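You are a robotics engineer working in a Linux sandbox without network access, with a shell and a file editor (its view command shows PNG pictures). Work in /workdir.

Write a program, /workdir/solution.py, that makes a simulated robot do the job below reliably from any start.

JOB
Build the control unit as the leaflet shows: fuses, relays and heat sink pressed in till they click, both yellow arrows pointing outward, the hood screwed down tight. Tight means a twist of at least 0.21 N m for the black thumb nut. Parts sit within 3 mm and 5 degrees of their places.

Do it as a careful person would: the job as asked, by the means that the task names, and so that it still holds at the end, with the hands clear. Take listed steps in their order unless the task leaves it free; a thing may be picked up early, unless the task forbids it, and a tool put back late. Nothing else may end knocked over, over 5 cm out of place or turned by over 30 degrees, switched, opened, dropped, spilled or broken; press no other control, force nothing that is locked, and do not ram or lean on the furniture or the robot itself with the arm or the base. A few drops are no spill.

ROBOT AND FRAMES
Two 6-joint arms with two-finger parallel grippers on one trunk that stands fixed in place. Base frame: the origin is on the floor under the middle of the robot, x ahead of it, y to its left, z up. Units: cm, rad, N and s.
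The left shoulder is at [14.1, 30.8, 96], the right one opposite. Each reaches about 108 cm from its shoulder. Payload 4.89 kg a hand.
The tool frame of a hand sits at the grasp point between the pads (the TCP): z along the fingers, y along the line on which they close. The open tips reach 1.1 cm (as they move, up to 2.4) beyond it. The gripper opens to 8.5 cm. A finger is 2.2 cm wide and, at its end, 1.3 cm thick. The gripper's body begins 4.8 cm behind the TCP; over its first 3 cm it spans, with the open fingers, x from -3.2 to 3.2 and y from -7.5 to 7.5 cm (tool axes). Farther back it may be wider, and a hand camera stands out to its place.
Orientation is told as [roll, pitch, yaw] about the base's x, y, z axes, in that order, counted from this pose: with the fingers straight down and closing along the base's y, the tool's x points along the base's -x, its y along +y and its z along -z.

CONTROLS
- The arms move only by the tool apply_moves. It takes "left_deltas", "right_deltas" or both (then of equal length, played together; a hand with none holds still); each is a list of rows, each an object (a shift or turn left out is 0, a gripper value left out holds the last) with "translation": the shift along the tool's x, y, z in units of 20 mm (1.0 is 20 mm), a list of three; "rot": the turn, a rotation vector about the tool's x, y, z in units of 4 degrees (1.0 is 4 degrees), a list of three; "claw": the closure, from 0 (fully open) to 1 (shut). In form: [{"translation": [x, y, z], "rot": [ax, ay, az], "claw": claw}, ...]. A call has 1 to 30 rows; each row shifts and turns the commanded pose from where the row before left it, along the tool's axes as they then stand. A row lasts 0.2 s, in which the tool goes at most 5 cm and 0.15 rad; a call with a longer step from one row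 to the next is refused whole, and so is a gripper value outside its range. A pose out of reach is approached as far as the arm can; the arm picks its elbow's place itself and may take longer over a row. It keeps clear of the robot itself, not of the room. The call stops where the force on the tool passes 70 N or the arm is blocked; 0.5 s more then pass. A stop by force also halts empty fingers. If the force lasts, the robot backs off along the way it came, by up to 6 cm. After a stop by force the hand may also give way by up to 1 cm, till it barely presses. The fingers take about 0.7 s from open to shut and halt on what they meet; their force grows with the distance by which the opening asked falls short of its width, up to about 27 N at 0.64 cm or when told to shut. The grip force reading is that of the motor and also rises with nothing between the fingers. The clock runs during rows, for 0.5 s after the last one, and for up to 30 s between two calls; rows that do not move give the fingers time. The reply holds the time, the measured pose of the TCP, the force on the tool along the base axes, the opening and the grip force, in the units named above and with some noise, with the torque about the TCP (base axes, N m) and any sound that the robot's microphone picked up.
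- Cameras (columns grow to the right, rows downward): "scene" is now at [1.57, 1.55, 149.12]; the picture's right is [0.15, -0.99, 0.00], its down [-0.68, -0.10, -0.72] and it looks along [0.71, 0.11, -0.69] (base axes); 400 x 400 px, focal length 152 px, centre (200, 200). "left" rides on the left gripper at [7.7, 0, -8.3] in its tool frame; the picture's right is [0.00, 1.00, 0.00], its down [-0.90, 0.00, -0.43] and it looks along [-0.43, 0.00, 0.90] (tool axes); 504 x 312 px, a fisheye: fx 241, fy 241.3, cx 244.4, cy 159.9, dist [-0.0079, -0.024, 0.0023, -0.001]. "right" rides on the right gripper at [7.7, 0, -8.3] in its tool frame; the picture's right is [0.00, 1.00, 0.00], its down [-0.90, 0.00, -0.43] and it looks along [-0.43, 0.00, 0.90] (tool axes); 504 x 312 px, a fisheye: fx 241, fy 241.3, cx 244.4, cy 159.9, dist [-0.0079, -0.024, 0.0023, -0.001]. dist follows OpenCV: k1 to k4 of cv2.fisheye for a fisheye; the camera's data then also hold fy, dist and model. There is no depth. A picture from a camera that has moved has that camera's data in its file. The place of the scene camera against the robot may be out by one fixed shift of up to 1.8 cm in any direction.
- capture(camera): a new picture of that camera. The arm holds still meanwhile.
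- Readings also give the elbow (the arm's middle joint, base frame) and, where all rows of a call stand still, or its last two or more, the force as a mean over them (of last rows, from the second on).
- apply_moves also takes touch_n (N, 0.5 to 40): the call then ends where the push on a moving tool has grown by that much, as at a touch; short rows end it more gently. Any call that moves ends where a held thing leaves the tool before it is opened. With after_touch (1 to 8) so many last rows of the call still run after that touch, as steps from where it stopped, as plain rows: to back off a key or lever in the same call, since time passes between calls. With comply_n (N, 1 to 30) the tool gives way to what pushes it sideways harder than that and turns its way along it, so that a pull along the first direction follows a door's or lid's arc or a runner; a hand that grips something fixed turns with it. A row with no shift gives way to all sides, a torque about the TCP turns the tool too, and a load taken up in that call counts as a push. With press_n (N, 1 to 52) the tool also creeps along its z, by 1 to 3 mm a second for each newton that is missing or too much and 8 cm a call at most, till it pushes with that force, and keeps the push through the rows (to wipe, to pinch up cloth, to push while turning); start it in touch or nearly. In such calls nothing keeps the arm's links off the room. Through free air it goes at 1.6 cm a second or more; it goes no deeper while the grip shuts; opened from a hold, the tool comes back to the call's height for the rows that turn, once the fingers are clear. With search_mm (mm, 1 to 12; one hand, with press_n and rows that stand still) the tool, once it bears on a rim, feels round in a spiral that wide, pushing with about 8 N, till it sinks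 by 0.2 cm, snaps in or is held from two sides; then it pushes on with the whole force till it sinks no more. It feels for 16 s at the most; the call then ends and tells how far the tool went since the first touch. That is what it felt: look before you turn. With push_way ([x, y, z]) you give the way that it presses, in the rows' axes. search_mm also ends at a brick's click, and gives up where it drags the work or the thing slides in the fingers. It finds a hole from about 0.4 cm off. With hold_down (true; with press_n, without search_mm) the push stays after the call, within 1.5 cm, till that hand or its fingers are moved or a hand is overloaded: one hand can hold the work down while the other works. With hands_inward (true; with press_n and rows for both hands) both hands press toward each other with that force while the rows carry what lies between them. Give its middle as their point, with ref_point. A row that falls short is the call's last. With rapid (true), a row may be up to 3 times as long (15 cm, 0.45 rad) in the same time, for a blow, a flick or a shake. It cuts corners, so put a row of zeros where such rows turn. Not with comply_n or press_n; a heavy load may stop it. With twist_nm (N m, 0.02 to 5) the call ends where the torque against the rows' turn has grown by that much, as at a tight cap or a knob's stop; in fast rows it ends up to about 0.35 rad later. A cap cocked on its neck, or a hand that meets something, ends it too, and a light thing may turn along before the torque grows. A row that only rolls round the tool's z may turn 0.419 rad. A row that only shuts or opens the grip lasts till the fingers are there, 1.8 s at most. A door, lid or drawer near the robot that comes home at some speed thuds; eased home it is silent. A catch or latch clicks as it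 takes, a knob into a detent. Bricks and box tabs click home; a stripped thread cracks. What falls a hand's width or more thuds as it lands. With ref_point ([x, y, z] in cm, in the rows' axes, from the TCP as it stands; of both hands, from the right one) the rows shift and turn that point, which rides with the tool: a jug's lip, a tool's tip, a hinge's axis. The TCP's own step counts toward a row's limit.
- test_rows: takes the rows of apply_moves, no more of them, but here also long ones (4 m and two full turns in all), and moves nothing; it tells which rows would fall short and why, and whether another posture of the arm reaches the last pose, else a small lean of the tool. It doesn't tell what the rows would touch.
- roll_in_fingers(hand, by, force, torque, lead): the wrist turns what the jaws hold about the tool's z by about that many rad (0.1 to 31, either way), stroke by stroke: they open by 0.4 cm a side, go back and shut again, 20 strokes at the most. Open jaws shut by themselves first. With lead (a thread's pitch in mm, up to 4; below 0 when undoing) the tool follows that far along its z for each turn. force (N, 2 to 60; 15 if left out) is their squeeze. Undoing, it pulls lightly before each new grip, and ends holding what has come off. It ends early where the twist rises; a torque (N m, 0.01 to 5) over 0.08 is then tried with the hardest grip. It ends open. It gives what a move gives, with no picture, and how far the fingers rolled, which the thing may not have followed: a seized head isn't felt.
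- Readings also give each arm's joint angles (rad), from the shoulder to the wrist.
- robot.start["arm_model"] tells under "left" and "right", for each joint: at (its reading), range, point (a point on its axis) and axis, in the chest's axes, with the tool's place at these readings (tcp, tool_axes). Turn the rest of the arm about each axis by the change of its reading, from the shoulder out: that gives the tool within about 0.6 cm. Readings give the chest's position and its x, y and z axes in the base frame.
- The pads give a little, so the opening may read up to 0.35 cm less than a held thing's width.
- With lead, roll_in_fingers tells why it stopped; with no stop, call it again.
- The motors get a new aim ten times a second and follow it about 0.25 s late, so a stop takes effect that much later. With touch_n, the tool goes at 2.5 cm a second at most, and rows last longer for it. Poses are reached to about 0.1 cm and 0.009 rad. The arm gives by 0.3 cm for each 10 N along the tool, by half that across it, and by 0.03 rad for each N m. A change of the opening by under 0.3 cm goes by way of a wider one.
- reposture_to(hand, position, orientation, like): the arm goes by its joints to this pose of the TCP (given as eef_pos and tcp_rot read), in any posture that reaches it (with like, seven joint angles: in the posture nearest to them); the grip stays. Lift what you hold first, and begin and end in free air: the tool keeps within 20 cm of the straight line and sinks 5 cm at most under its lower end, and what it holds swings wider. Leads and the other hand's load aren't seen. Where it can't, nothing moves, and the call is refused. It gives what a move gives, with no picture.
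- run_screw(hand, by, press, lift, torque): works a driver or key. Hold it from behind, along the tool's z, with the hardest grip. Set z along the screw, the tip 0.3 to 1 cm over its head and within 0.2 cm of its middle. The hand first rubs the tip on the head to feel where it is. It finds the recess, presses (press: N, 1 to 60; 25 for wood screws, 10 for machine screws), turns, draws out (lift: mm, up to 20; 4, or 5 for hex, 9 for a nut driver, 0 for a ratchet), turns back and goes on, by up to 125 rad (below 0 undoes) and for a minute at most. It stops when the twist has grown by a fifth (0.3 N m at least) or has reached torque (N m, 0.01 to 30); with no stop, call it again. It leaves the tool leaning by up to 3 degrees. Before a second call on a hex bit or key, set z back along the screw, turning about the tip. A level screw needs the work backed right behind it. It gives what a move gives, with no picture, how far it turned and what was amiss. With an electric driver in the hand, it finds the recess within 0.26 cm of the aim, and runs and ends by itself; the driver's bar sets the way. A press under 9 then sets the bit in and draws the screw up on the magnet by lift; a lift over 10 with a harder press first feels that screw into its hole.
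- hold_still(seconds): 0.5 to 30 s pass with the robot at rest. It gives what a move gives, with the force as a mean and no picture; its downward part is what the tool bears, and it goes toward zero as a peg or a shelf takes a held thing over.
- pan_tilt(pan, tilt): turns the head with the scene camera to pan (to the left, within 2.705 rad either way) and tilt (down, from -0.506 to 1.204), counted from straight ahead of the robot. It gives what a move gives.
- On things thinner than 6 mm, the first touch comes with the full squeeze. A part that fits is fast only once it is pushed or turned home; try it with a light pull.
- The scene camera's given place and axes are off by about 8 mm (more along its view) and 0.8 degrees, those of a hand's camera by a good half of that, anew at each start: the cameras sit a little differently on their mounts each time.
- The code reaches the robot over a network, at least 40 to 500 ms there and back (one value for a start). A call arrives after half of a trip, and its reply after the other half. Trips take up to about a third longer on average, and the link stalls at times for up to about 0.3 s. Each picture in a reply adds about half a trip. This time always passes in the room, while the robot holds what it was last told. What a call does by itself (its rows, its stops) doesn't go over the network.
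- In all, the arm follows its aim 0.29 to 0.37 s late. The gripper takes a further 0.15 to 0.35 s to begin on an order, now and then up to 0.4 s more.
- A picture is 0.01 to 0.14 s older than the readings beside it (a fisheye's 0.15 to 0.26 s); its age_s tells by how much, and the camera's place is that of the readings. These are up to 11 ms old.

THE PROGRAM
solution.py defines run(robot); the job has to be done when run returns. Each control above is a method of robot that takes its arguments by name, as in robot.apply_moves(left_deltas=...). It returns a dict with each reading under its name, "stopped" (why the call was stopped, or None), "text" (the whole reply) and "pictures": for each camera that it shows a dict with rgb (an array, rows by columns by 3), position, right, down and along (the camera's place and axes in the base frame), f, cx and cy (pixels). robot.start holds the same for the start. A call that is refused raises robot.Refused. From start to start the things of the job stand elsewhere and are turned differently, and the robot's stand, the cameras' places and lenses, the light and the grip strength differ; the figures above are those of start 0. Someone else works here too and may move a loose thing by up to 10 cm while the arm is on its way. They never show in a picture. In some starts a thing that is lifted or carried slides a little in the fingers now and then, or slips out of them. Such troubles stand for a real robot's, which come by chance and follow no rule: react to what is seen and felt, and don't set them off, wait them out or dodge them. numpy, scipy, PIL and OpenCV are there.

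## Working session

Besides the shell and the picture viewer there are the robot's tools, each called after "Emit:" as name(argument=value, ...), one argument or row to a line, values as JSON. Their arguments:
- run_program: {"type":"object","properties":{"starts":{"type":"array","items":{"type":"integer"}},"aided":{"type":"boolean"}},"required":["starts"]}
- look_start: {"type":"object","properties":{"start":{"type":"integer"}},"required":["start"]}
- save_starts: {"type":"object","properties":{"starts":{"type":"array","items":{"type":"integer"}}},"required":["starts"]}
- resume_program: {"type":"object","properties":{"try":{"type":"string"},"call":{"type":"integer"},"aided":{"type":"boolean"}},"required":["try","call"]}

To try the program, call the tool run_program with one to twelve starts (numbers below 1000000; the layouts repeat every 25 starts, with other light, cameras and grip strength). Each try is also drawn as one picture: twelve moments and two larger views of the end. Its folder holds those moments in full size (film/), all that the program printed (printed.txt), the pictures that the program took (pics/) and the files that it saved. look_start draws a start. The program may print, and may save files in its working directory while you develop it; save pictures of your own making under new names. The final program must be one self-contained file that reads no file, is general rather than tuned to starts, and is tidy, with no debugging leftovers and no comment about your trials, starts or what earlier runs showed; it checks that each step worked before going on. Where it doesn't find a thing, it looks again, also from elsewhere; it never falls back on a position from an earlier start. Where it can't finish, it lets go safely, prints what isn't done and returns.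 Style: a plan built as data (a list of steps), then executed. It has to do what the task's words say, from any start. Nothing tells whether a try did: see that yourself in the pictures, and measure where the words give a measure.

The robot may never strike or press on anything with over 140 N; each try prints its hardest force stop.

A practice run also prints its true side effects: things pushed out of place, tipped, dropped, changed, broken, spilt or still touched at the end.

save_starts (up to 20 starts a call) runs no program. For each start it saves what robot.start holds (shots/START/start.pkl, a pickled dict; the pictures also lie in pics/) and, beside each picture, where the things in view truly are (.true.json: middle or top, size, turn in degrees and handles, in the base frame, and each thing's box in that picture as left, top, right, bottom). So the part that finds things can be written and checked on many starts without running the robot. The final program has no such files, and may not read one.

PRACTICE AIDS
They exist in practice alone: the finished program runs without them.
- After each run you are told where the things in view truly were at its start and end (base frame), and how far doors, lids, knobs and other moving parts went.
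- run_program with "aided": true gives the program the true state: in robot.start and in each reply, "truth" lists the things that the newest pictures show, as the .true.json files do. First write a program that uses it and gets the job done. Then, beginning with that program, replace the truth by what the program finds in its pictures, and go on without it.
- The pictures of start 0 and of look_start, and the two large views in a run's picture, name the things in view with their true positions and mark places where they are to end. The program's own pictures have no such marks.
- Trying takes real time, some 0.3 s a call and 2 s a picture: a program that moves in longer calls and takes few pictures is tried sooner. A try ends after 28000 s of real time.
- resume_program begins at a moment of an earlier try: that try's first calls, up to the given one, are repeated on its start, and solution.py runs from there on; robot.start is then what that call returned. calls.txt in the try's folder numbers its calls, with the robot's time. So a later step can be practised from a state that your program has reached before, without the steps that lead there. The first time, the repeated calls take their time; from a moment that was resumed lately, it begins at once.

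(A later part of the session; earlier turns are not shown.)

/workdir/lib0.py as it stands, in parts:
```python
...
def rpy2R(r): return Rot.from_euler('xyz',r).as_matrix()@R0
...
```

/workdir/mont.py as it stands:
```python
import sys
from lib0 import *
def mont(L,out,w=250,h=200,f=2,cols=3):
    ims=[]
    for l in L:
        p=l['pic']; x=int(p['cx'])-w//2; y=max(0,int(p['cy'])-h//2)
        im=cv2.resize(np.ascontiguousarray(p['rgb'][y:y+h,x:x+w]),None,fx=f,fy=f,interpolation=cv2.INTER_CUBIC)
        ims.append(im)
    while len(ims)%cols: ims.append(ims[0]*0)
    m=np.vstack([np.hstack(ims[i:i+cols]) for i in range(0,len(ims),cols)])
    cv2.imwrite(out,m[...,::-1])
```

View /tmp/a.png

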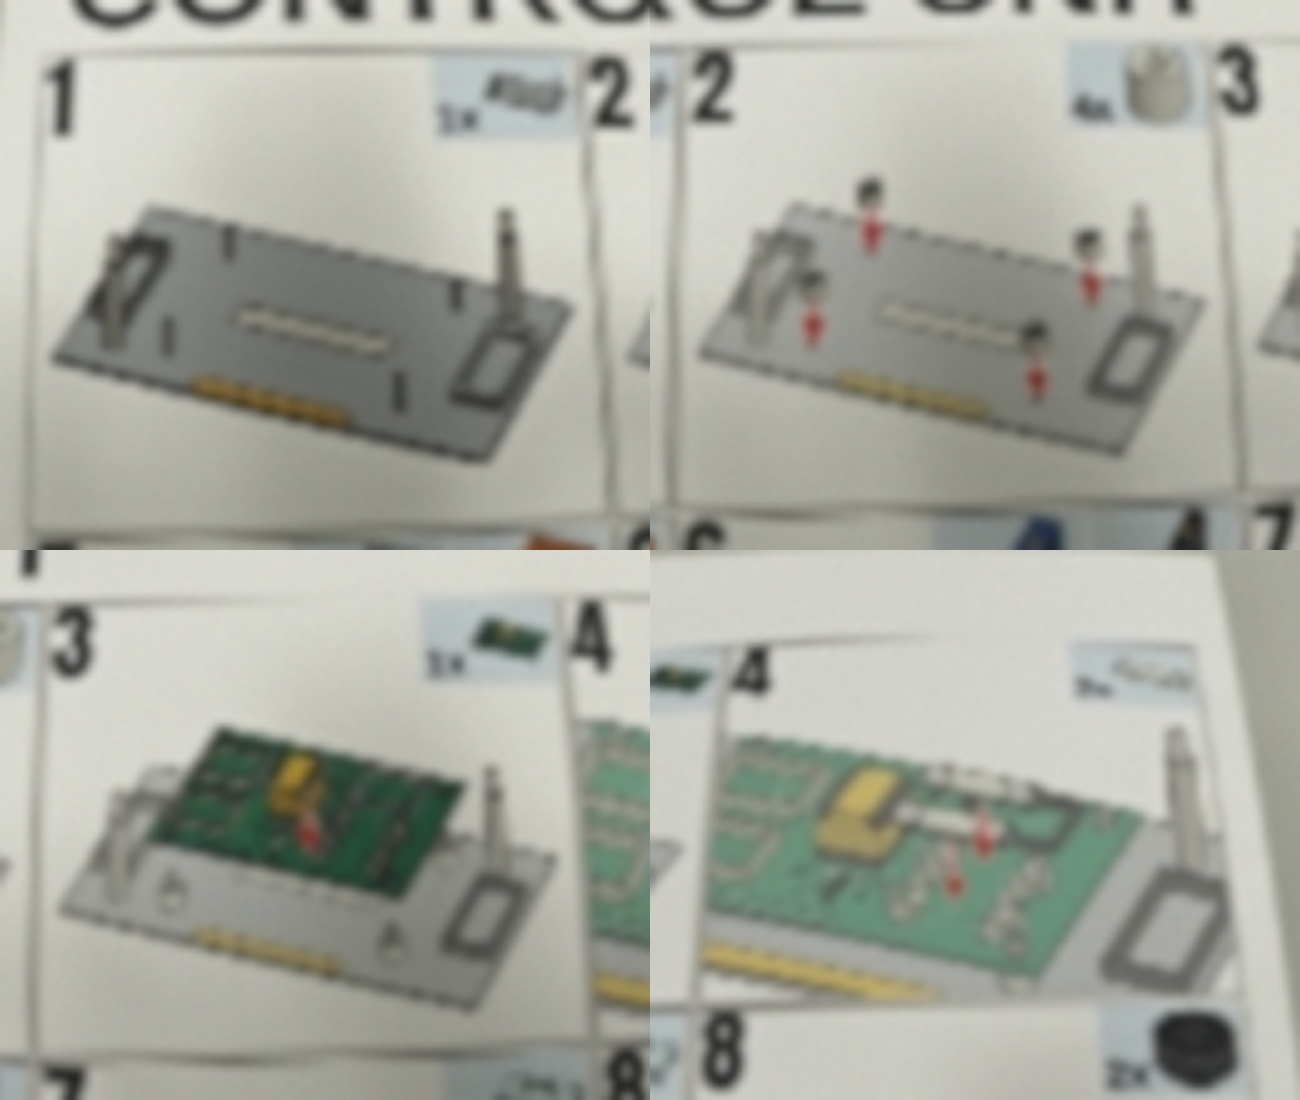

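View /tmp/b.png

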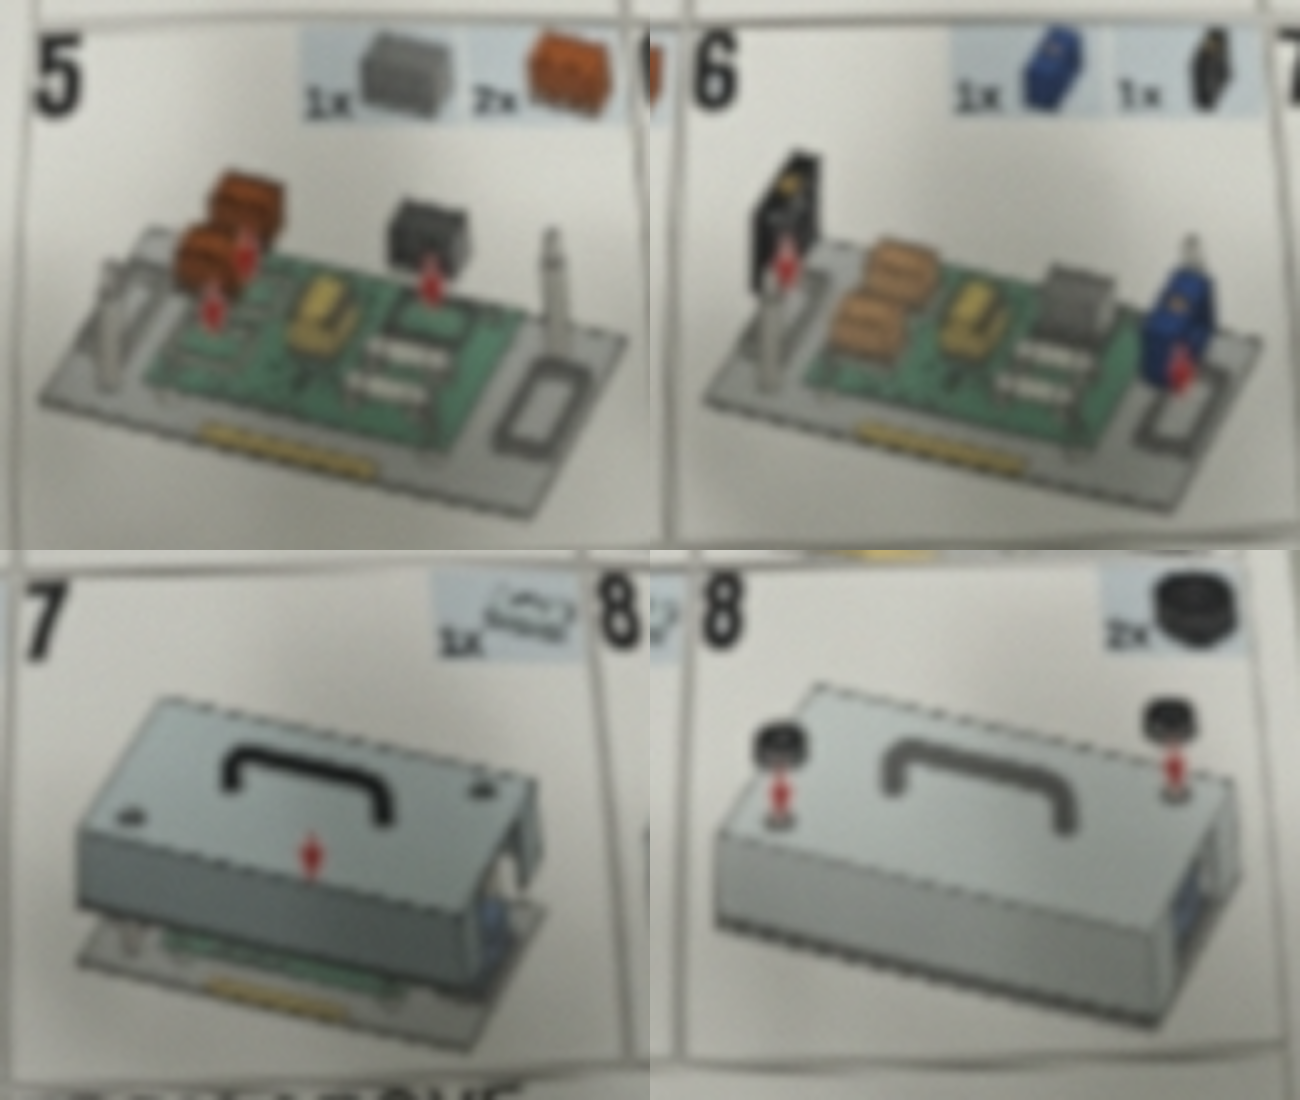

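```bash
cd /workdir; python3 -c "
from mont import *
L=pickle.load(open('runs/005_start1/log.pkl','rb'))
print({k:v for k,v in L[0]['reply'].items() if k!='truth'})
for i,l in enumerate(L):
    p=l['pic'];h=l['hand'];R=rpy2R(l['last'][h+'_tcp_rot']);t=np.array(l['last'][h+'_eef_pos'])
    print(i,l['tag'],t,l['last'][h+'_tcp_rot'],(R.T@(p['position']-t)).round(2),(R.T@p['along']).round(4),(R.T@p['right']).round(4))
mont([l for l in L if l['tag']=='chassis'][:6],'/tmp/a.png')
mont([l for l in L if l['tag']=='board'][:4],'/tmp/b.png',250,220,3,2)
"
```

```text
{'stopped': None, 'text': 'taken', 'taken': ''}
0 chassis [78.09 21.01 89.69] [-0.002, 0.447, -0.003] [ 7.69 -0.01 -8.34] [-0.4318  0.      0.902 ] [9.e-04 1.e+00 4.e-04]
1 chassis [71.11 21.03 89.69] [0.0, -0.003, 0.002] [ 7.69 -0.01 -8.31] [-4.307e-01  8.000e-04  9.025e-01] [ 3.e-04  1.e+00 -9.e-04]
2 chassis [72.85 17.8  89.58] [0.005, -0.001, 1.047] [ 7.67 -0.04 -8.25] [-0.4319  0.0016  0.902 ] [ 8.0e-04  1.0e+00 -1.4e-03]
3 chassis [76.49 18.   89.54] [0.002, 0.002, 2.093] [ 7.72 -0.03 -8.27] [-4.316e-01  2.000e-04  9.020e-01] [7.e-04 1.e+00 2.e-04]
4 chassis [72.93 24.03 89.71] [0.002, 0.0, -1.051] [ 7.66  0.06 -8.29] [-0.4291  0.0013  0.9033] [3.2e-03 1.0e+00 2.0e-04]
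5 chassis [76.5  24.15 89.57] [-0.002, 0.0, -2.093] [ 7.71  0.02 -8.32] [-4.297e-01  7.000e-04  9.029e-01] [3.2e-03 1.0e+00 7.0e-04]
6 chassis [64.06 21.08 85.81] [-0.002, -0.524, -0.004] [ 7.64  0.   -8.26] [-0.4298  0.0022  0.9029] [ 8.e-04  1.e+00 -2.e-03]
7 chassisL [78.04 28.99 85.76] [0.003, 0.445, 0.003] [ 7.62 -0.01 -8.26] [-0.4302  0.001   0.9027] [ 1.6e-03  1.0e+00 -3.0e-04]
8 chassisL [72.85 29.   86.1 ] [-0.002, 0.002, 0.002] [ 7.7  -0.   -8.29] [-4.302e-01  9.000e-04  9.028e-01] [ 5.e-04  1.e+00 -8.e-04]
9 chassisL [74.64 27.24 85.95] [0.005, 0.002, 1.569] [ 7.69 -0.04 -8.28] [-4.305e-01 -1.000e-04  9.027e-01] [1.1e-03 1.0e+00 7.0e-04]
10 chassisL [74.76 30.86 85.96] [0.001, 0.0, -1.572] [ 7.63  0.05 -8.32] [-4.293e-01  6.000e-04  9.031e-01] [-3.e-04  1.e+00 -8.e-04]
11 chassisL [68.2  29.02 84.21] [0.006, -0.436, -0.011] [ 7.64 -0.03 -8.2 ] [-0.4295  0.0029  0.9031] [ 0.0024  1.     -0.0021]
12 chassisR [78.   13.05 85.74] [-0.004, 0.449, -0.002] [ 7.6  -0.02 -8.26] [-0.4303  0.0019  0.9027] [ 0.0021  1.     -0.0011]
13 chassisR [72.87 12.93 85.86] [0.001, -0.002, -0.002] [ 7.66  0.   -8.37] [-0.4315  0.0017  0.9021] [ 0.0016  1.     -0.0011]
14 chassisR [74.75 11.19 86.04] [0.002, 0.0, 1.571] [ 7.7  -0.03 -8.29] [-4.309e-01  3.000e-04  9.024e-01] [8.e-04 1.e+00 0.e+00]
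15 chassisR [74.75 12.79 86.03] [0.003, 0.002, 2.843] [ 7.75 -0.   -8.29] [-4.311e-01 -4.000e-04  9.022e-01] [5.e-04 1.e+00 7.e-04]
16 chassisR [68.28 13.07 84.2 ] [0.0, -0.438, 0.0] [ 7.68  0.   -8.22] [-0.4291  0.002   0.9033] [ 0.0018  1.     -0.0013]
17 board [74.81 42.88 80.72] [0.002, 0.449, 0.007] [ 7.66 -0.   -8.31] [-0.4306  0.      0.9026] [2.e-03 1.e+00 9.e-04]
18 board [71.81 42.66 81.48] [-0.003, 0.002, -0.002] [ 7.68 -0.02 -8.32] [-4.316e-01  8.000e-04  9.020e-01] [0.002 1.    0.   ]
19 board [71.55 43.11 81.51] [-0.002, 0.002, 1.574] [ 7.7  -0.05 -8.24] [-4.307e-01  4.000e-04  9.024e-01] [1.3e-03 1.0e+00 1.0e-04]
20 board [71.46 42.81 81.5 ] [0.0, 0.002, -3.002] [ 7.72  0.03 -8.27] [-4.303e-01 -1.000e-04  9.027e-01] [0.002  1.     0.0011]
21 board [71.38 43.01 81.5 ] [0.009, 0.004, -3.002] [ 7.75  0.03 -8.28] [-4.310e-01 -7.000e-04  9.023e-01] [0.0019 1.     0.0016]
22 fuse [71.58 43.17 87.93] [0.009, 0.004, -2.993] [ 7.74  0.02 -8.29] [-4.312e-01 -8.000e-04  9.022e-01] [0.0015 1.0001 0.0016]
23 fuse [71.63 43.29 88.04] [0.017, 0.003, -2.993] [ 7.75  0.01 -8.31] [-4.295e-01 -4.000e-04  9.030e-01] [0.0016 1.     0.0011]
24 fuse [94.71 39.05 81.19] [0.005, -0.005, 1.578] [ 7.73 -0.08 -8.27] [-4.309e-01  9.000e-04  9.024e-01] [ 1.7000e-03  1.0001e+00 -2.0000e-04]
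25 fuse [94.82 38.44 81.2 ] [0.007, -0.005, -3.11] [ 7.75  0.02 -8.28] [-4.310e-01 -2.000e-04  9.023e-01] [1.1000e-03 1.0001e+00 7.0000e-04]
26 fuse [94.82 38.45 81.18] [0.007, -0.005, -3.11] [ 7.75  0.03 -8.29] [-4.311e-01 -6.000e-04  9.023e-01] [5.e-04 1.e+00 8.e-04]
27 sink [94.72 38.74 87.88] [0.007, -0.005, -3.11] [ 7.73  0.   -8.28] [-4.310e-01 -5.000e-04  9.024e-01] [7.e-04 1.e+00 8.e-04]
28 sink [94.68 38.83 88.02] [0.016, -0.003, -3.101] [ 7.75  0.02 -8.25] [-0.4309 -0.0013  0.9024] [4.0e-04 1.0e+00 1.6e-03]
29 sink [91.76 47.92 81.07] [0.002, -0.002, 1.576] [ 7.69 -0.07 -8.3 ] [-4.305e-01  9.000e-04  9.026e-01] [3.e-03 1.e+00 5.e-04]
30 sink [91.88 47.18 81.18] [0.003, -0.002, -3.005] [ 7.73  0.02 -8.27] [-4.309e-01 -4.000e-04  9.024e-01] [0.0015 1.     0.0012]
31 sink [91.82 47.28 81.16] [0.003, -0.002, -3.005] [ 7.74  0.06 -8.28] [-4.309e-01 -5.000e-04  9.024e-01] [3.0000e-04 1.0001e+00 6.0000e-04]
32 relay [91.74 47.48 87.91] [0.003, -0.004, -3.005] [ 7.72  0.06 -8.3 ] [-4.292e-01 -4.000e-04  9.031e-01] [2.e-04 1.e+00 6.e-04]
33 relay [91.65 47.63 88.  ] [0.012, -0.002, -2.997] [ 7.73  0.03 -8.29] [-4.298e-01 -9.000e-04  9.028e-01] [8.0e-04 1.0e+00 1.5e-03]
34 relay [80.84 53.65 81.16] [-0.002, 0.0, 1.571] [ 7.69 -0.05 -8.29] [-4.309e-01  2.000e-04  9.024e-01] [ 5.e-04  1.e+00 -0.e+00]
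35 relay [80.85 52.88 81.11] [-0.002, 0.0, -2.899] [ 7.74  0.   -8.32] [-4.306e-01  7.000e-04  9.026e-01] [ 1.2e-03  1.0e+00 -2.0e-04]
36 relay [80.82 53.01 81.16] [0.007, 0.0, -2.901] [ 7.75  0.03 -8.28] [-0.4302  0.0012  0.9027] [3.000e-03 9.999e-01 1.000e-04]
37 spacer [80.86 53.11 87.93] [0.007, 0.0, -2.901] [ 7.73  0.02 -8.31] [-4.304e-01  9.000e-04  9.026e-01] [2.8e-03 1.0e+00 3.0e-04]
38 spacer [80.86 53.12 87.93] [0.016, 0.0, -2.892] [ 7.75  0.01 -8.29] [-4.303e-01  4.000e-04  9.026e-01] [2.4e-03 1.0e+00 6.0e-04]
39 spacer [89.07 29.46 80.28] [-0.005, 0.002, 1.569] [ 7.7  -0.05 -8.21] [-0.4303  0.0022  0.9026] [ 0.0023  1.     -0.0013]
40 fan [81.89 -8.96 92.83] [-0.002, 0.287, 0.0] [ 7.76  0.05 -8.34] [-0.4313  0.0016  0.9023] [ 0.0012  1.     -0.0012]
41 fan [82.44 -6.93 91.97] [0.009, 0.248, 0.002] [ 7.7  -0.01 -8.33] [-0.4303  0.0013  0.9028] [ 1.6e-03  1.0e+00 -6.0e-04]
42 fan [82.8  -5.77 91.39] [0.026, 0.216, 0.126] [ 7.72  0.05 -8.34] [-0.4296  0.0017  0.903 ] [ 1.9e-03  1.0e+00 -9.0e-04]
43 fan [83.31 -4.15 90.6 ] [0.009, 0.19, -0.065] [ 7.68  0.01 -8.37] [-0.4297  0.0014  0.903 ] [ 2.4e-03  1.0e+00 -5.0e-04]
44 fan [87.86 10.58 83.37] [0.005, -0.44, 0.004] [ 7.69 -0.01 -8.33] [-0.429   0.0026  0.9033] [ 9.0e-04  1.0e+00 -2.5e-03]
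45 inlet [88.1   6.87 87.81] [0.005, -0.201, 0.002] [ 7.69  0.02 -8.36] [-0.4302  0.0012  0.9027] [ 1.8e-03  1.0e+00 -5.0e-04]
46 inlet [86.18 -2.76 83.12] [0.0, 0.001, -0.002] [ 7.72  0.03 -8.3 ] [-4.289e-01  4.000e-04  9.034e-01] [1.4e-03 1.0e+00 1.0e-04]
47 inlet [85.59 -2.6  82.79] [0.002, 0.002, 1.576] [ 7.67  0.05 -8.35] [-4.313e-01 -6.000e-04  9.022e-01] [2.e-04 1.e+00 9.e-04]
48 inlet [85.71 -2.89 82.96] [0.001, 0.0, -2.915] [ 7.67 -0.01 -8.35] [-0.4297  0.0011  0.9029] [ 1.3e-03  1.0e+00 -5.0e-04]
49 inlet [85.69 -2.8  82.94] [0.001, 0.0, -2.917] [ 7.68 -0.06 -8.36] [-0.4298  0.0018  0.9029] [ 0.0019  1.     -0.0011]
50 nut [85.55 -2.63 88.03] [0.011, 0.005, -2.917] [ 7.67 -0.04 -8.36] [-4.304e-01  2.000e-04  9.027e-01] [1.9e-03 1.0e+00 7.0e-04]
51 nut [85.43 -2.55 87.92] [0.011, 0.005, -2.908] [ 7.68 -0.03 -8.36] [-4.306e-01  2.000e-04  9.025e-01] [1.9e-03 1.0e+00 7.0e-04]
52 nut [85.24 -2.28 88.02] [0.028, 0.005, -2.899] [ 7.66 -0.04 -8.38] [-4.302e-01  3.000e-04  9.027e-01] [1.7e-03 1.0e+00 5.0e-04]
53 hood [85.24 -2.28 88.01] [0.028, 0.005, -2.899] [ 7.66 -0.04 -8.39] [-4.303e-01  4.000e-04  9.027e-01] [1.7e-03 1.0e+00 4.0e-04]
54 hood [85.31 -2.13 88.04] [0.028, 0.005, -2.899] [ 7.67 -0.03 -8.32] [-4.302e-01  6.000e-04  9.027e-01] [1.6e-03 1.0e+00 1.0e-04]
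55 hood [89.66 -6.28 89.04] [-0.031, -0.026, 2.704] [ 7.67  0.04 -8.26] [-4.318e-01  8.000e-04  9.019e-01] [ 1.1e-03  1.0e+00 -4.0e-04]
56 hood [89.56 -6.32 88.94] [-0.025, -0.021, 2.766] [ 7.65 -0.   -8.33] [-0.4308  0.002   0.9024] [ 0.0016  1.     -0.0012]
57 hood [89.67 -6.43 88.94] [-0.024, -0.019, 2.782] [ 7.67 -0.01 -8.33] [-4.316e-01  1.000e-04  9.021e-01] [0.0025 0.9999 0.001 ]
```

View /tmp/a.png

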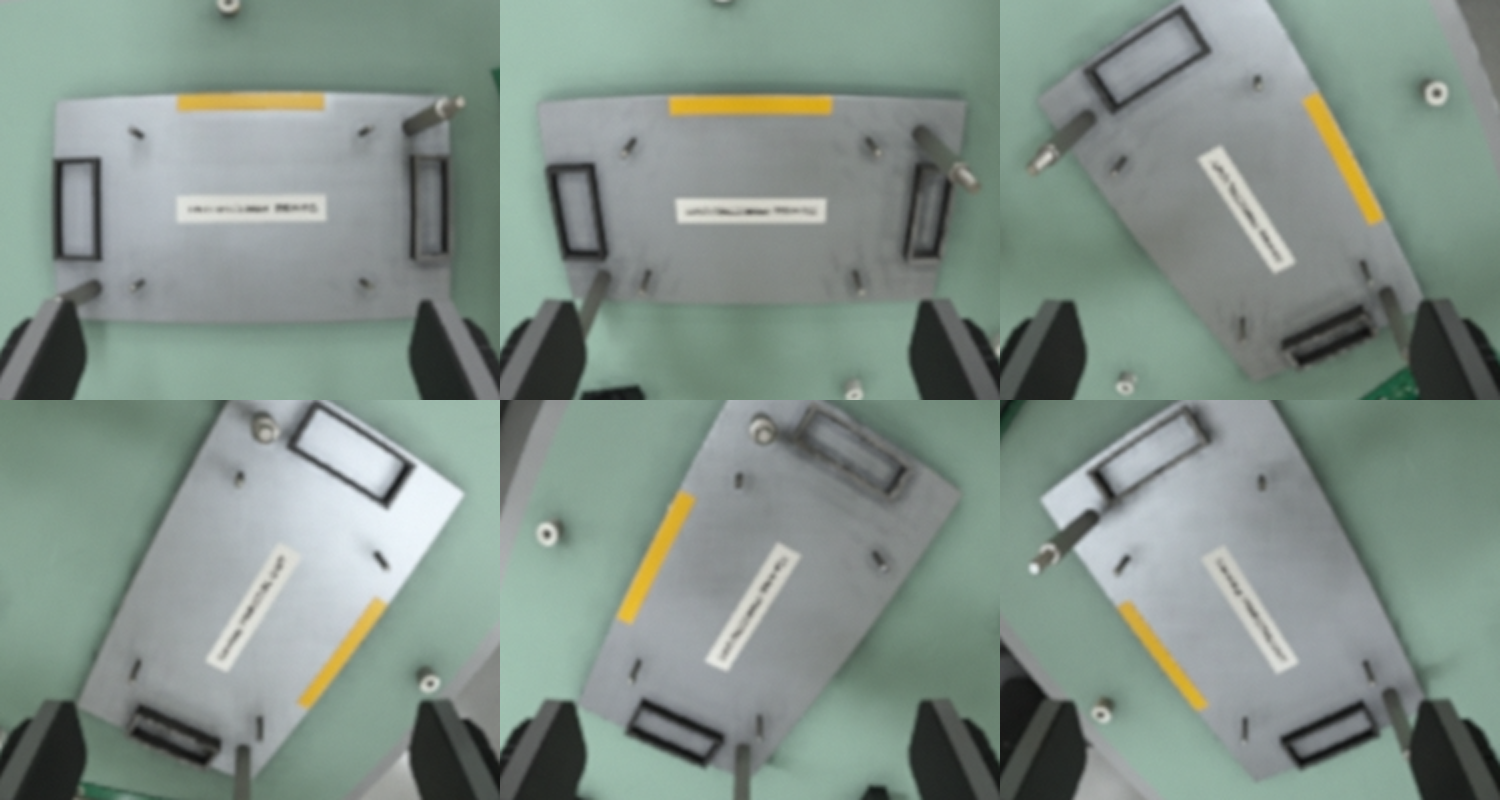

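View /tmp/b.png

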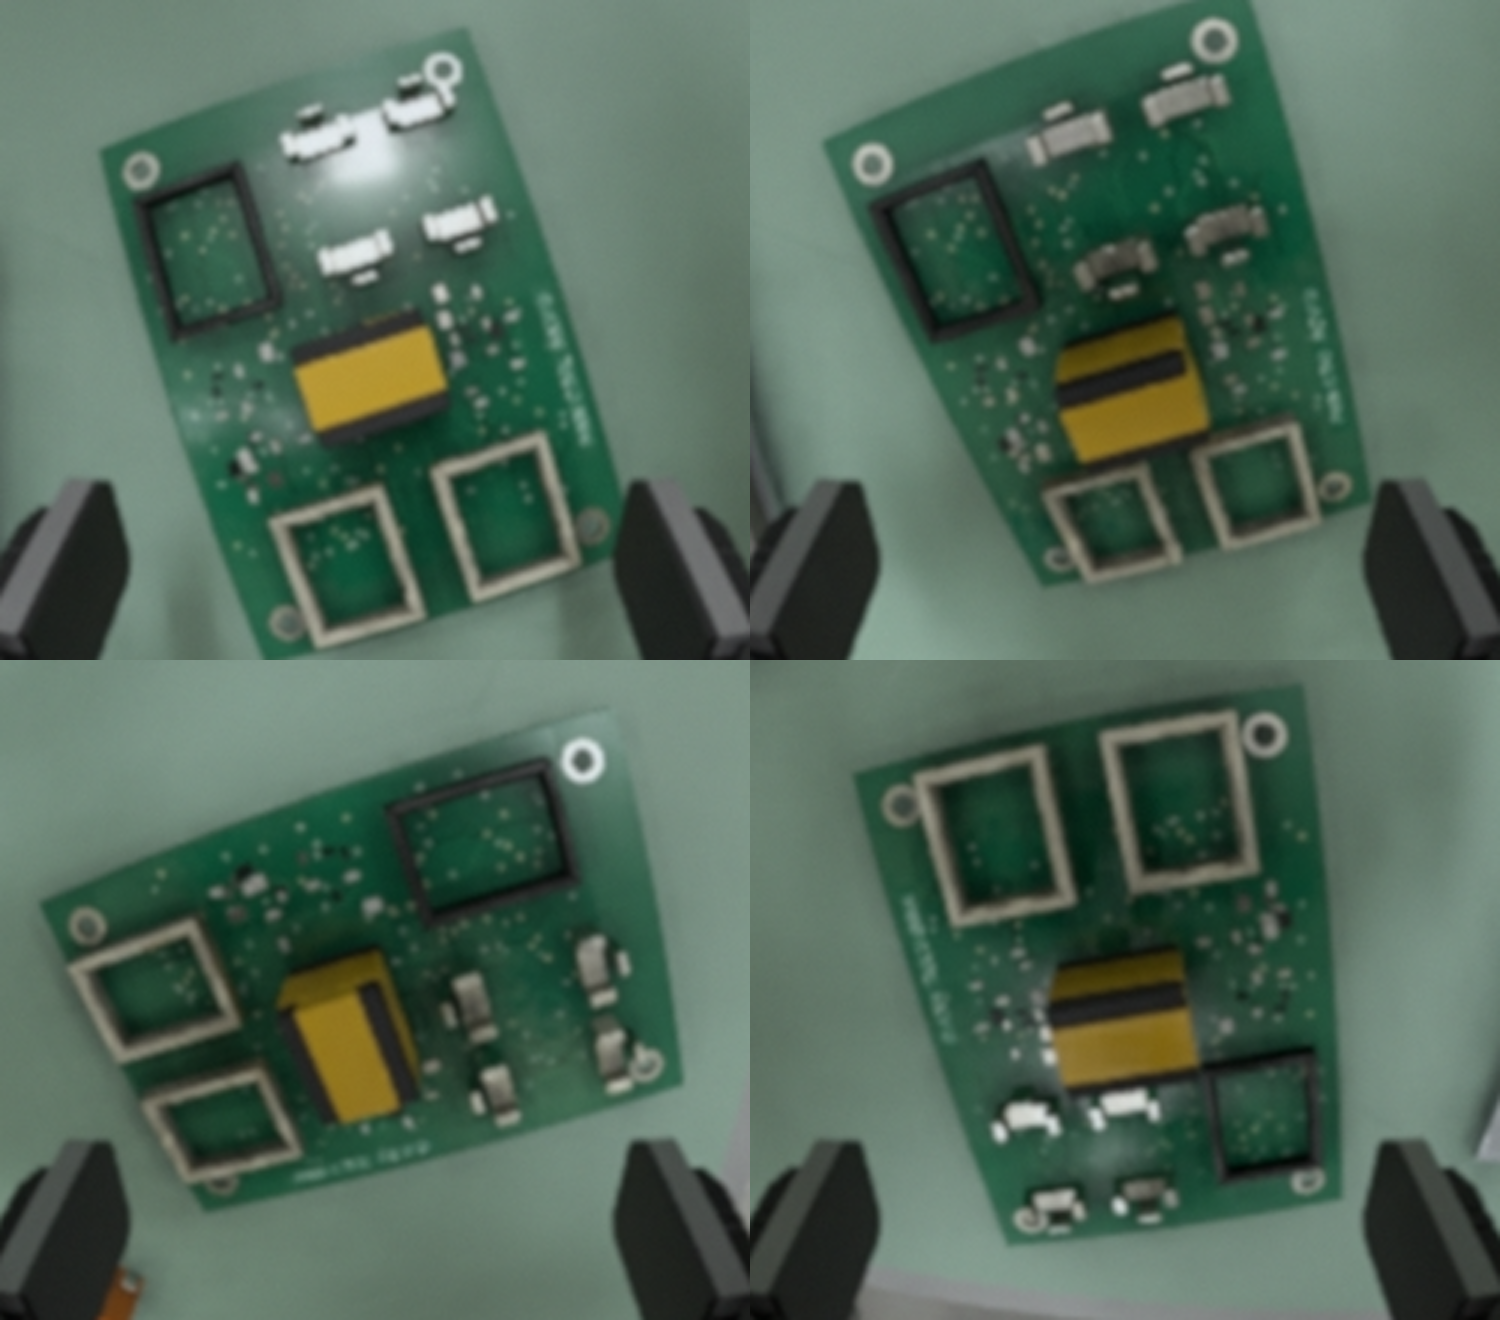

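```bash
cd /workdir; python3 -c "
from mont import *
L=pickle.load(open('runs/005_start1/log.pkl','rb'))
print(L[20]['last']['text'])
print(L[41]['last']['text'])
for s in range(25):
    d=pickle.load(open(f'shots/{s}/start.pkl','rb'))
    for h in ('left','right'):
        p=d['pictures'][h];R=rpy2R(d[h+'_tcp_rot']);t=np.array(d[h+'_eef_pos'])
        print(s,h,(R.T@(p['position']-t)).round(2),(R.T@p['along']).round(4),(R.T@p['right']).round(4),p['f'],p['fy'],p['cx'],p['cy'],p['dist'],d['pictures']['scene']['f'])
" | head -90
```

```text
clock: 81.8
left_eef_pos: [71.46, 42.81, 81.5]
left_tcp_rot: [0.0, 0.002, -3.002]
left_wrist_force: [0.5, -0.2, -0.1]
left_wrist_torque: [-0.05, -0.01, 0.0]
left_gripper_width: 8.53
left_finger_force: 0.1
left_joint angles: [-0.218, 0.602, 0.0, 1.67, 2.276, 1.571, 3.063]
left_elbow: [29.47, 46.26, 130.91]
left hand out of reach, approached as far as the arm can: row 15 (row 15: joint 6 at its end (1 is at the shoulder); short by 0.1 cm and 0.122 rad)
right_eef_pos: [60.04, -44.99, 101.9]
right_tcp_rot: [0.0, 0.0, 0.0]
right_wrist_force: [0.1, 0.0, -0.1]
right_wrist_torque: [0.01, 0.02, -0.03]
right_gripper_width: 8.54
right_finger_force: 0.2
right_joint angles: [-0.305, 0.122, 0.0, 1.763, 1.883, 1.571, -0.305]
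right_elbow: [11.09, -42.99, 138.48]
left joints allow a turn about the tool's z of: [6.109, 0.0]
chest position: [-0.01, -0.01, 95.98]
chest axes: [[1.0, 0.0, 0.0], [0.0, 1.0, 0.0], [0.0, 0.0, 1.0]]
head pan, tilt: [0.267, 0.616]
clock: 156.5
left_eef_pos: [59.85, 54.77, 102.02]
left_tcp_rot: [0.003, -0.002, 0.002]
left_wrist_force: [-0.3, 0.9, 0.2]
left_wrist_torque: [-0.04, -0.02, 0.02]
left_gripper_width: 8.53
left_finger_force: 0.1
left_joint angles: [-0.476, 0.148, 0.0, 1.73, 1.88, 1.574, -0.473]
left_elbow: [11.79, 44.01, 137.99]
right_eef_pos: [82.44, -6.93, 91.97]
right_tcp_rot: [0.009, 0.248, 0.002]
right_wrist_force: [-0.1, -0.4, 1.0]
right_wrist_torque: [0.01, 0.02, -0.02]
right_gripper_width: 8.54
right_finger_force: 0.0
right_joint angles: [0.25, 1.29, 0.0, 0.024, 1.075, 1.501, 0.241]
right_elbow: [45.16, -31.29, 107.88]
right hand out of reach, approached as far as the arm can: row 1 (row 1: joint 3 at its end (1 is at the shoulder); short by 2.5 cm and 0.017 rad)
right joints allow a turn about the tool's z of: [2.793, -3.142]
chest position: [-0.01, -0.0, 95.98]
chest axes: [[1.0, 0.0, 0.0], [0.0, 1.0, -0.0001], [0.0, 0.0001, 1.0]]
head pan, tilt: [0.267, 0.616]
0 left [ 7.75  0.04 -8.26] [-4.322e-01 -7.000e-04  9.018e-01] [-3.e-04  1.e+00  7.e-04] 241.0 241.3 244.4 159.9 [-0.0079 -0.024   0.0023 -0.001 ] 151.5
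0 right [ 7.67 -0.06 -8.37] [-4.312e-01 -5.000e-04  9.024e-01] [0.e+00 1.e+00 5.e-04] 241.0 241.3 244.4 159.9 [-0.0079 -0.024   0.0023 -0.001 ] 151.5
1 left [ 7.65 -0.02 -8.29] [-0.4301  0.0013  0.9028] [ 1.7e-03  1.0e+00 -6.0e-04] 241.0 241.3 244.4 159.9 [-0.0079 -0.024   0.0023 -0.001 ] 167.9
1 right [ 7.71  0.03 -8.36] [-0.4299  0.0018  0.9029] [ 0.0015  1.     -0.0012] 241.0 241.3 244.4 159.9 [-0.0079 -0.024   0.0023 -0.001 ] 167.9
2 left [ 7.73  0.01 -8.28] [-4.309e-01 -5.000e-04  9.025e-01] [-5.e-04  1.e+00  3.e-04] 241.0 241.3 244.4 159.9 [-0.0079 -0.024   0.0023 -0.001 ] 193.8
2 right [ 7.67 -0.03 -8.35] [-4.303e-01 -5.000e-04  9.027e-01] [-2.e-04  1.e+00  5.e-04] 241.0 241.3 244.4 159.9 [-0.0079 -0.024   0.0023 -0.001 ] 193.8
3 left [ 7.57  0.   -7.97] [-4.291e-01  4.000e-04  9.033e-01] [ 2.e-04  1.e+00 -3.e-04] 241.0 241.3 244.4 159.9 [-0.0079 -0.024   0.0023 -0.001 ] 156.8
3 right [ 7.65 -0.04 -8.37] [-0.4281  0.001   0.9037] [ 6.e-04  1.e+00 -9.e-04] 241.0 241.3 244.4 159.9 [-0.0079 -0.024   0.0023 -0.001 ] 156.8
4 left [ 7.77 -0.01 -8.29] [-4.291e-01 -9.000e-04  9.033e-01] [-5.e-04  1.e+00  9.e-04] 241.0 241.3 244.4 159.9 [-0.0079 -0.024   0.0023 -0.001 ] 151.4
4 right [ 7.63 -0.02 -8.38] [-4.280e-01 -5.000e-04  9.038e-01] [-5.e-04  1.e+00  4.e-04] 241.0 241.3 244.4 159.9 [-0.0079 -0.024   0.0023 -0.001 ] 151.4
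5 left [ 7.69  0.06 -8.27] [-4.307e-01 -1.000e-04  9.025e-01] [1.2e-03 1.0e+00 7.0e-04] 241.0 241.3 244.4 159.9 [-0.0079 -0.024   0.0023 -0.001 ] 155.5
5 right [ 7.73 -0.02 -8.38] [-4.304e-01  1.000e-04  9.026e-01] [1.e-03 1.e+00 3.e-04] 241.0 241.3 244.4 159.9 [-0.0079 -0.024   0.0023 -0.001 ] 155.5
6 left [ 7.64 -0.01 -8.32] [-0.4303  0.      0.9027] [6.e-04 1.e+00 3.e-04] 241.0 241.3 244.4 159.9 [-0.0079 -0.024   0.0023 -0.001 ] 194.8
6 right [ 7.74  0.04 -8.35] [-4.304e-01 -5.000e-04  9.026e-01] [3.e-04 1.e+00 7.e-04] 241.0 241.3 244.4 159.9 [-0.0079 -0.024   0.0023 -0.001 ] 194.8
7 left [ 7.63  0.   -8.28] [-4.289e-01 -5.000e-04  9.034e-01] [-1.2e-03  1.0e+00 -1.0e-04] 241.0 241.3 244.4 159.9 [-0.0079 -0.024   0.0023 -0.001 ] 167.8
7 right [ 7.69  0.01 -8.37] [-4.285e-01 -3.000e-04  9.035e-01] [-1.1e-03  1.0e+00 -2.0e-04] 241.0 241.3 244.4 159.9 [-0.0079 -0.024   0.0023 -0.001 ] 167.8
8 left [ 7.71  0.08 -8.28] [-0.4315  0.0014  0.9021] [ 1.7e-03  1.0e+00 -7.0e-04] 241.0 241.3 244.4 159.9 [-0.0079 -0.024   0.0023 -0.001 ] 150.7
8 right [ 7.71 -0.06 -8.36] [-0.4317  0.0016  0.902 ] [ 0.0015  1.     -0.001 ] 241.0 241.3 244.4 159.9 [-0.0079 -0.024   0.0023 -0.001 ] 150.7
9 left [ 7.77 -0.04 -8.26] [-4.315e-01 -6.000e-04  9.022e-01] [-2.e-04  1.e+00  6.e-04] 241.0 241.3 244.4 159.9 [-0.0079 -0.024   0.0023 -0.001 ] 151.3
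9 right [ 7.63 -0.02 -8.37] [-4.316e-01 -4.000e-04  9.021e-01] [-2.e-04  1.e+00  3.e-04] 241.0 241.3 244.4 159.9 [-0.0079 -0.024   0.0023 -0.001 ] 151.3
10 left [ 7.64  0.03 -8.26] [-4.298e-01  7.000e-04  9.030e-01] [-1.e-04  1.e+00 -7.e-04] 241.0 241.3 244.4 159.9 [-0.0079 -0.024   0.0023 -0.001 ] 176.6
10 right [ 7.73 -0.02 -8.36] [-4.300e-01  5.000e-04  9.028e-01] [-8.e-04  1.e+00 -9.e-04] 241.0 241.3 244.4 159.9 [-0.0079 -0.024   0.0023 -0.001 ] 176.6
11 left [ 7.75  0.02 -8.27] [-0.43    0.0023  0.9029] [ 2.0e-04  1.0e+00 -2.4e-03] 241.0 241.3 244.4 159.9 [-0.0079 -0.024   0.0023 -0.001 ] 169.4
11 right [ 7.61 -0.05 -8.36] [-0.4301  0.0027  0.9028] [ 6.0e-04  1.0e+00 -2.7e-03] 241.0 241.3 244.4 159.9 [-0.0079 -0.024   0.0023 -0.001 ] 169.4
12 left [ 7.78  0.01 -8.27] [-0.4294  0.0019  0.9031] [ 0.0019  1.     -0.0012] 241.0 241.3 244.4 159.9 [-0.0079 -0.024   0.0023 -0.001 ] 174.4
12 right [ 7.67 -0.05 -8.37] [-0.4297  0.002   0.903 ] [ 0.0018  1.     -0.0013] 241.0 241.3 244.4 159.9 [-0.0079 -0.024   0.0023 -0.001 ] 174.4
13 left [ 7.71  0.07 -8.28] [-4.296e-01  1.000e-04  9.030e-01] [-1.e-03  1.e+00 -4.e-04] 241.0 241.3 244.4 159.9 [-0.0079 -0.024   0.0023 -0.001 ] 207.1
13 right [ 7.7  -0.03 -8.36] [-4.303e-01  7.000e-04  9.027e-01] [-9.0e-04  1.0e+00 -1.1e-03] 241.0 241.3 244.4 159.9 [-0.0079 -0.024   0.0023 -0.001 ] 207.1
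14 left [ 7.73  0.   -8.29] [-4.315e-01 -5.000e-04  9.021e-01] [-5.e-04  1.e+00  3.e-04] 241.0 241.3 244.4 159.9 [-0.0079 -0.024   0.0023 -0.001 ] 175.0
14 right [ 7.65  0.   -8.37] [-4.317e-01 -5.000e-04  9.020e-01] [-5.e-04  1.e+00  3.e-04] 241.0 241.3 244.4 159.9 [-0.0079 -0.024   0.0023 -0.001 ] 175.0
15 left [ 7.74 -0.01 -8.26] [-4.291e-01  5.000e-04  9.033e-01] [-7.e-04  1.e+00 -9.e-04] 241.0 241.3 244.4 159.9 [-0.0079 -0.024   0.0023 -0.001 ] 162.5
15 right [ 7.67 -0.01 -8.34] [-4.299e-01  7.000e-04  9.029e-01] [-6.0e-04  1.0e+00 -1.2e-03] 241.0 241.3 244.4 159.9 [-0.0079 -0.024   0.0023 -0.001 ] 162.5
16 left [ 7.62  0.   -8.26] [-4.307e-01 -8.000e-04  9.025e-01] [-0.0019  1.      0.    ] 241.0 241.3 244.4 159.9 [-0.0079 -0.024   0.0023 -0.001 ] 207.9
16 right [ 7.74  0.04 -8.39] [-4.306e-01 -9.000e-04  9.025e-01] [-0.0021  1.      0.    ] 241.0 241.3 244.4 159.9 [-0.0079 -0.024   0.0023 -0.001 ] 207.9
17 left [ 7.75  0.   -8.29] [-4.312e-01 -9.000e-04  9.023e-01] [-9.e-04  1.e+00  5.e-04] 241.0 241.3 244.4 159.9 [-0.0079 -0.024   0.0023 -0.001 ] 149.5
17 right [ 7.67  0.   -8.38] [-4.314e-01 -8.000e-04  9.022e-01] [-9.e-04  1.e+00  5.e-04] 241.0 241.3 244.4 159.9 [-0.0079 -0.024   0.0023 -0.001 ] 149.5
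18 left [ 7.68  0.05 -8.29] [-4.294e-01  7.000e-04  9.032e-01] [-7.0e-04  1.0e+00 -1.1e-03] 241.0 241.3 244.4 159.9 [-0.0079 -0.024   0.0023 -0.001 ] 200.2
18 right [ 7.7  -0.03 -8.4 ] [-4.294e-01  6.000e-04  9.031e-01] [-0.001   1.     -0.0011] 241.0 241.3 244.4 159.9 [-0.0079 -0.024   0.0023 -0.001 ] 200.2
19 left [ 7.68 -0.05 -8.28] [-4.296e-01 -7.000e-04  9.030e-01] [-2.e-04  1.e+00  6.e-04] 241.0 241.3 244.4 159.9 [-0.0079 -0.024   0.0023 -0.001 ] 169.9
19 right [ 7.73  0.03 -8.32] [-4.290e-01  2.000e-04  9.033e-01] [4.e-04 1.e+00 0.e+00] 241.0 241.3 244.4 159.9 [-0.0079 -0.024   0.0023 -0.001 ] 169.9
20 left [ 7.62 -0.03 -8.25] [-4.304e-01 -8.000e-04  9.026e-01] [-1.6e-03  1.0e+00  2.0e-04] 241.0 241.3 244.4 159.9 [-0.0079 -0.024   0.0023 -0.001 ] 184.6
20 right [ 7.75  0.01 -8.37] [-4.307e-01 -4.000e-04  9.025e-01] [-1.6e-03  1.0e+00 -4.0e-04] 241.0 241.3 244.4 159.9 [-0.0079 -0.024   0.0023 -0.001 ] 184.6
21 left [ 7.66  0.07 -8.28] [-0.4287 -0.0013  0.9034] [-1.e-03  1.e+00  9.e-04] 241.0 241.3 244.4 159.9 [-0.0079 -0.024   0.0023 -0.001 ] 169.3
21 right [ 7.72  0.02 -8.37] [-0.4288 -0.0014  0.9034] [-0.001   1.      0.0012] 241.0 241.3 244.4 159.9 [-0.0079 -0.024   0.0023 -0.001 ] 169.3
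22 left [ 7.77  0.03 -8.27] [-4.297e-01  5.000e-04  9.030e-01] [1.8e-03 1.0e+00 3.0e-04] 241.0 241.3 244.4 159.9 [-0.0079 -0.024   0.0023 -0.001 ] 167.9
22 right [ 7.68 -0.06 -8.36] [-4.301e-01  5.000e-04  9.027e-01] [1.5e-03 1.0e+00 2.0e-04] 241.0 241.3 244.4 159.9 [-0.0079 -0.024   0.0023 -0.001 ] 167.9
```

```bash
cd /workdir; python3 -c "
from mont import *
import json
ims=[]
for s in (2,9,18,14,8,24):
    d=pickle.load(open(f'shots/{s}/start.pkl','rb'))
    ims.append(cv2.resize(d['pictures']['scene']['rgb'][70:300,70:330],None,fx=2,fy=2,interpolation=cv2.INTER_CUBIC))
cv2.imwrite('/tmp/a.png',np.vstack([np.hstack(ims[:3]),np.hstack(ims[3:])])[...,::-1])
allp={}
for s in range(25):
    t=json.load(open(f'shots/{s}/pics/000_scene.true.json'))['things']
    c=[x for x in t if 'chassis' in x['name']]
    far=[]
    for x in t:
        p=np.array(x['centre'][:2]); dl=np.hypot(*(p-[6,42])); dr=np.hypot(*(p-[6,-42]))
        main=dl if (not c or c[0]['yaw']==-90) and s!=14 else dr
        if main>88: far.append('%s L%.0f R%.0f'%(x['name'].split()[-1],dl,dr))
        if c:
            a=np.radians(c[0]['yaw']); q=np.array([[np.cos(a),np.sin(a)],[-np.sin(a),np.cos(a)]])@(p-c[0]['centre'][:2])
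            allp.setdefault(x['name'],[]).append(q)
    print(s,c[0]['centre'][:2] if c else None,far)
for k,v in allp.items(): print(k,np.min(v,0).round(),np.max(v,0).round())
"
```

```text
0 [74.7, 31.0] ['spacer L91 R137', 'fan L93 R105', 'hood L96 R96']
1 [74.7, 21.0] ['fan L90 R100', 'inlet L91 R89', 'hood L111 R102', 'fuse L91 R122', 'relay L93 R128']
2 [73.3, -38.4] ['spacer L133 R88', 'hood L131 R100', 'nut L139 R89', 'nut L150 R99']
3 [74.7, 26.0] ['hood L98 R92', 'relay L93 R136']
4 [74.7, 31.0] ['hood L97 R91']
5 [74.7, 21.0] ['fan L91 R68', 'inlet L102 R88', 'hood L96 R99']
6 [74.7, 21.0] ['inlet L92 R68', 'hood L103 R85', 'nut L96 R106']
7 [74.7, 21.0] ['spacer L94 R101', 'hood L100 R89', 'relay L97 R133', 'nut L92 R63']
8 None ['fan L89 R75', 'hood L101 R95', 'relay L94 R145', 'nut L88 R110']
9 [80.4, -31.3] ['fan L133 R95', 'hood L130 R105', 'fuse L98 R91', 'nut L143 R103', 'rest L98 R89']
10 [73.3, -38.4] ['inlet L118 R89', 'hood L136 R98']
11 [73.3, -38.4] ['fan L146 R104', 'inlet L131 R88', 'hood L132 R102']
12 [74.7, 21.0] ['hood L96 R96', 'relay L98 R128', 'sink L88 R128']
13 [74.7, 21.0] ['spacer L91 R137', 'hood L98 R80', 'fuse L90 R123']
14 None ['inlet L139 R89', 'hood L133 R100', 'nut L150 R106', 'nut L144 R101']
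15 [74.7, 21.0] ['inlet L97 R70', 'hood L105 R99']
16 [73.3, -38.4] ['inlet L137 R89', 'hood L130 R99', 'nut L146 R100']
17 [74.7, 21.0] ['hood L90 R78']
18 [80.4, -31.3] ['fan L110 R94', 'inlet L136 R97', 'hood L140 R107', 'nut L133 R91']
19 [74.7, 21.0] ['spacer L88 R92', 'spacer L91 R96', 'inlet L91 R79', 'hood L108 R101', 'fuse L90 R120', 'relay L95 R113', 'nut L101 R75']
20 [74.7, 21.0] ['inlet L98 R98', 'hood L104 R88', 'fuse L90 R122']
21 None ['spacer L120 R81', 'spacer L115 R84', 'spacer L135 R91', 'fan L104 R58', 'inlet L128 R82', 'hood L136 R104', 'relay L107 R87', 'sink L105 R78', 'nut L151 R101', 'nut L123 R76']
22 [74.7, 21.0] ['inlet L92 R76', 'hood L102 R92', 'nut L97 R71']
23 [74.7, 21.0] ['hood L98 R92', 'fuse L92 R124', 'relay L92 R130']
24 None ['fan L88 R100', 'hood L97 R87']
control board [-39.  -8.] [-19.   2.]
white spacer [-43. -14.] [28. 25.]
cooling fan [ -5. -12.] [43. 21.]
mains inlet [ -2. -10.] [48. 20.]
clear hood [18.  4.] [41. 29.]
cartridge fuse [-26.   7.] [-7. 24.]
plug-in relay [-45. -11.] [ 9. 29.]
heat sink [-42.  -1.] [-2. 27.]
black thumb nut [ -5. -14.] [48. 22.]
steel chassis [0. 0.] [0. 0.]
fuse rest [-24.  15.] [-9. 21.]
```

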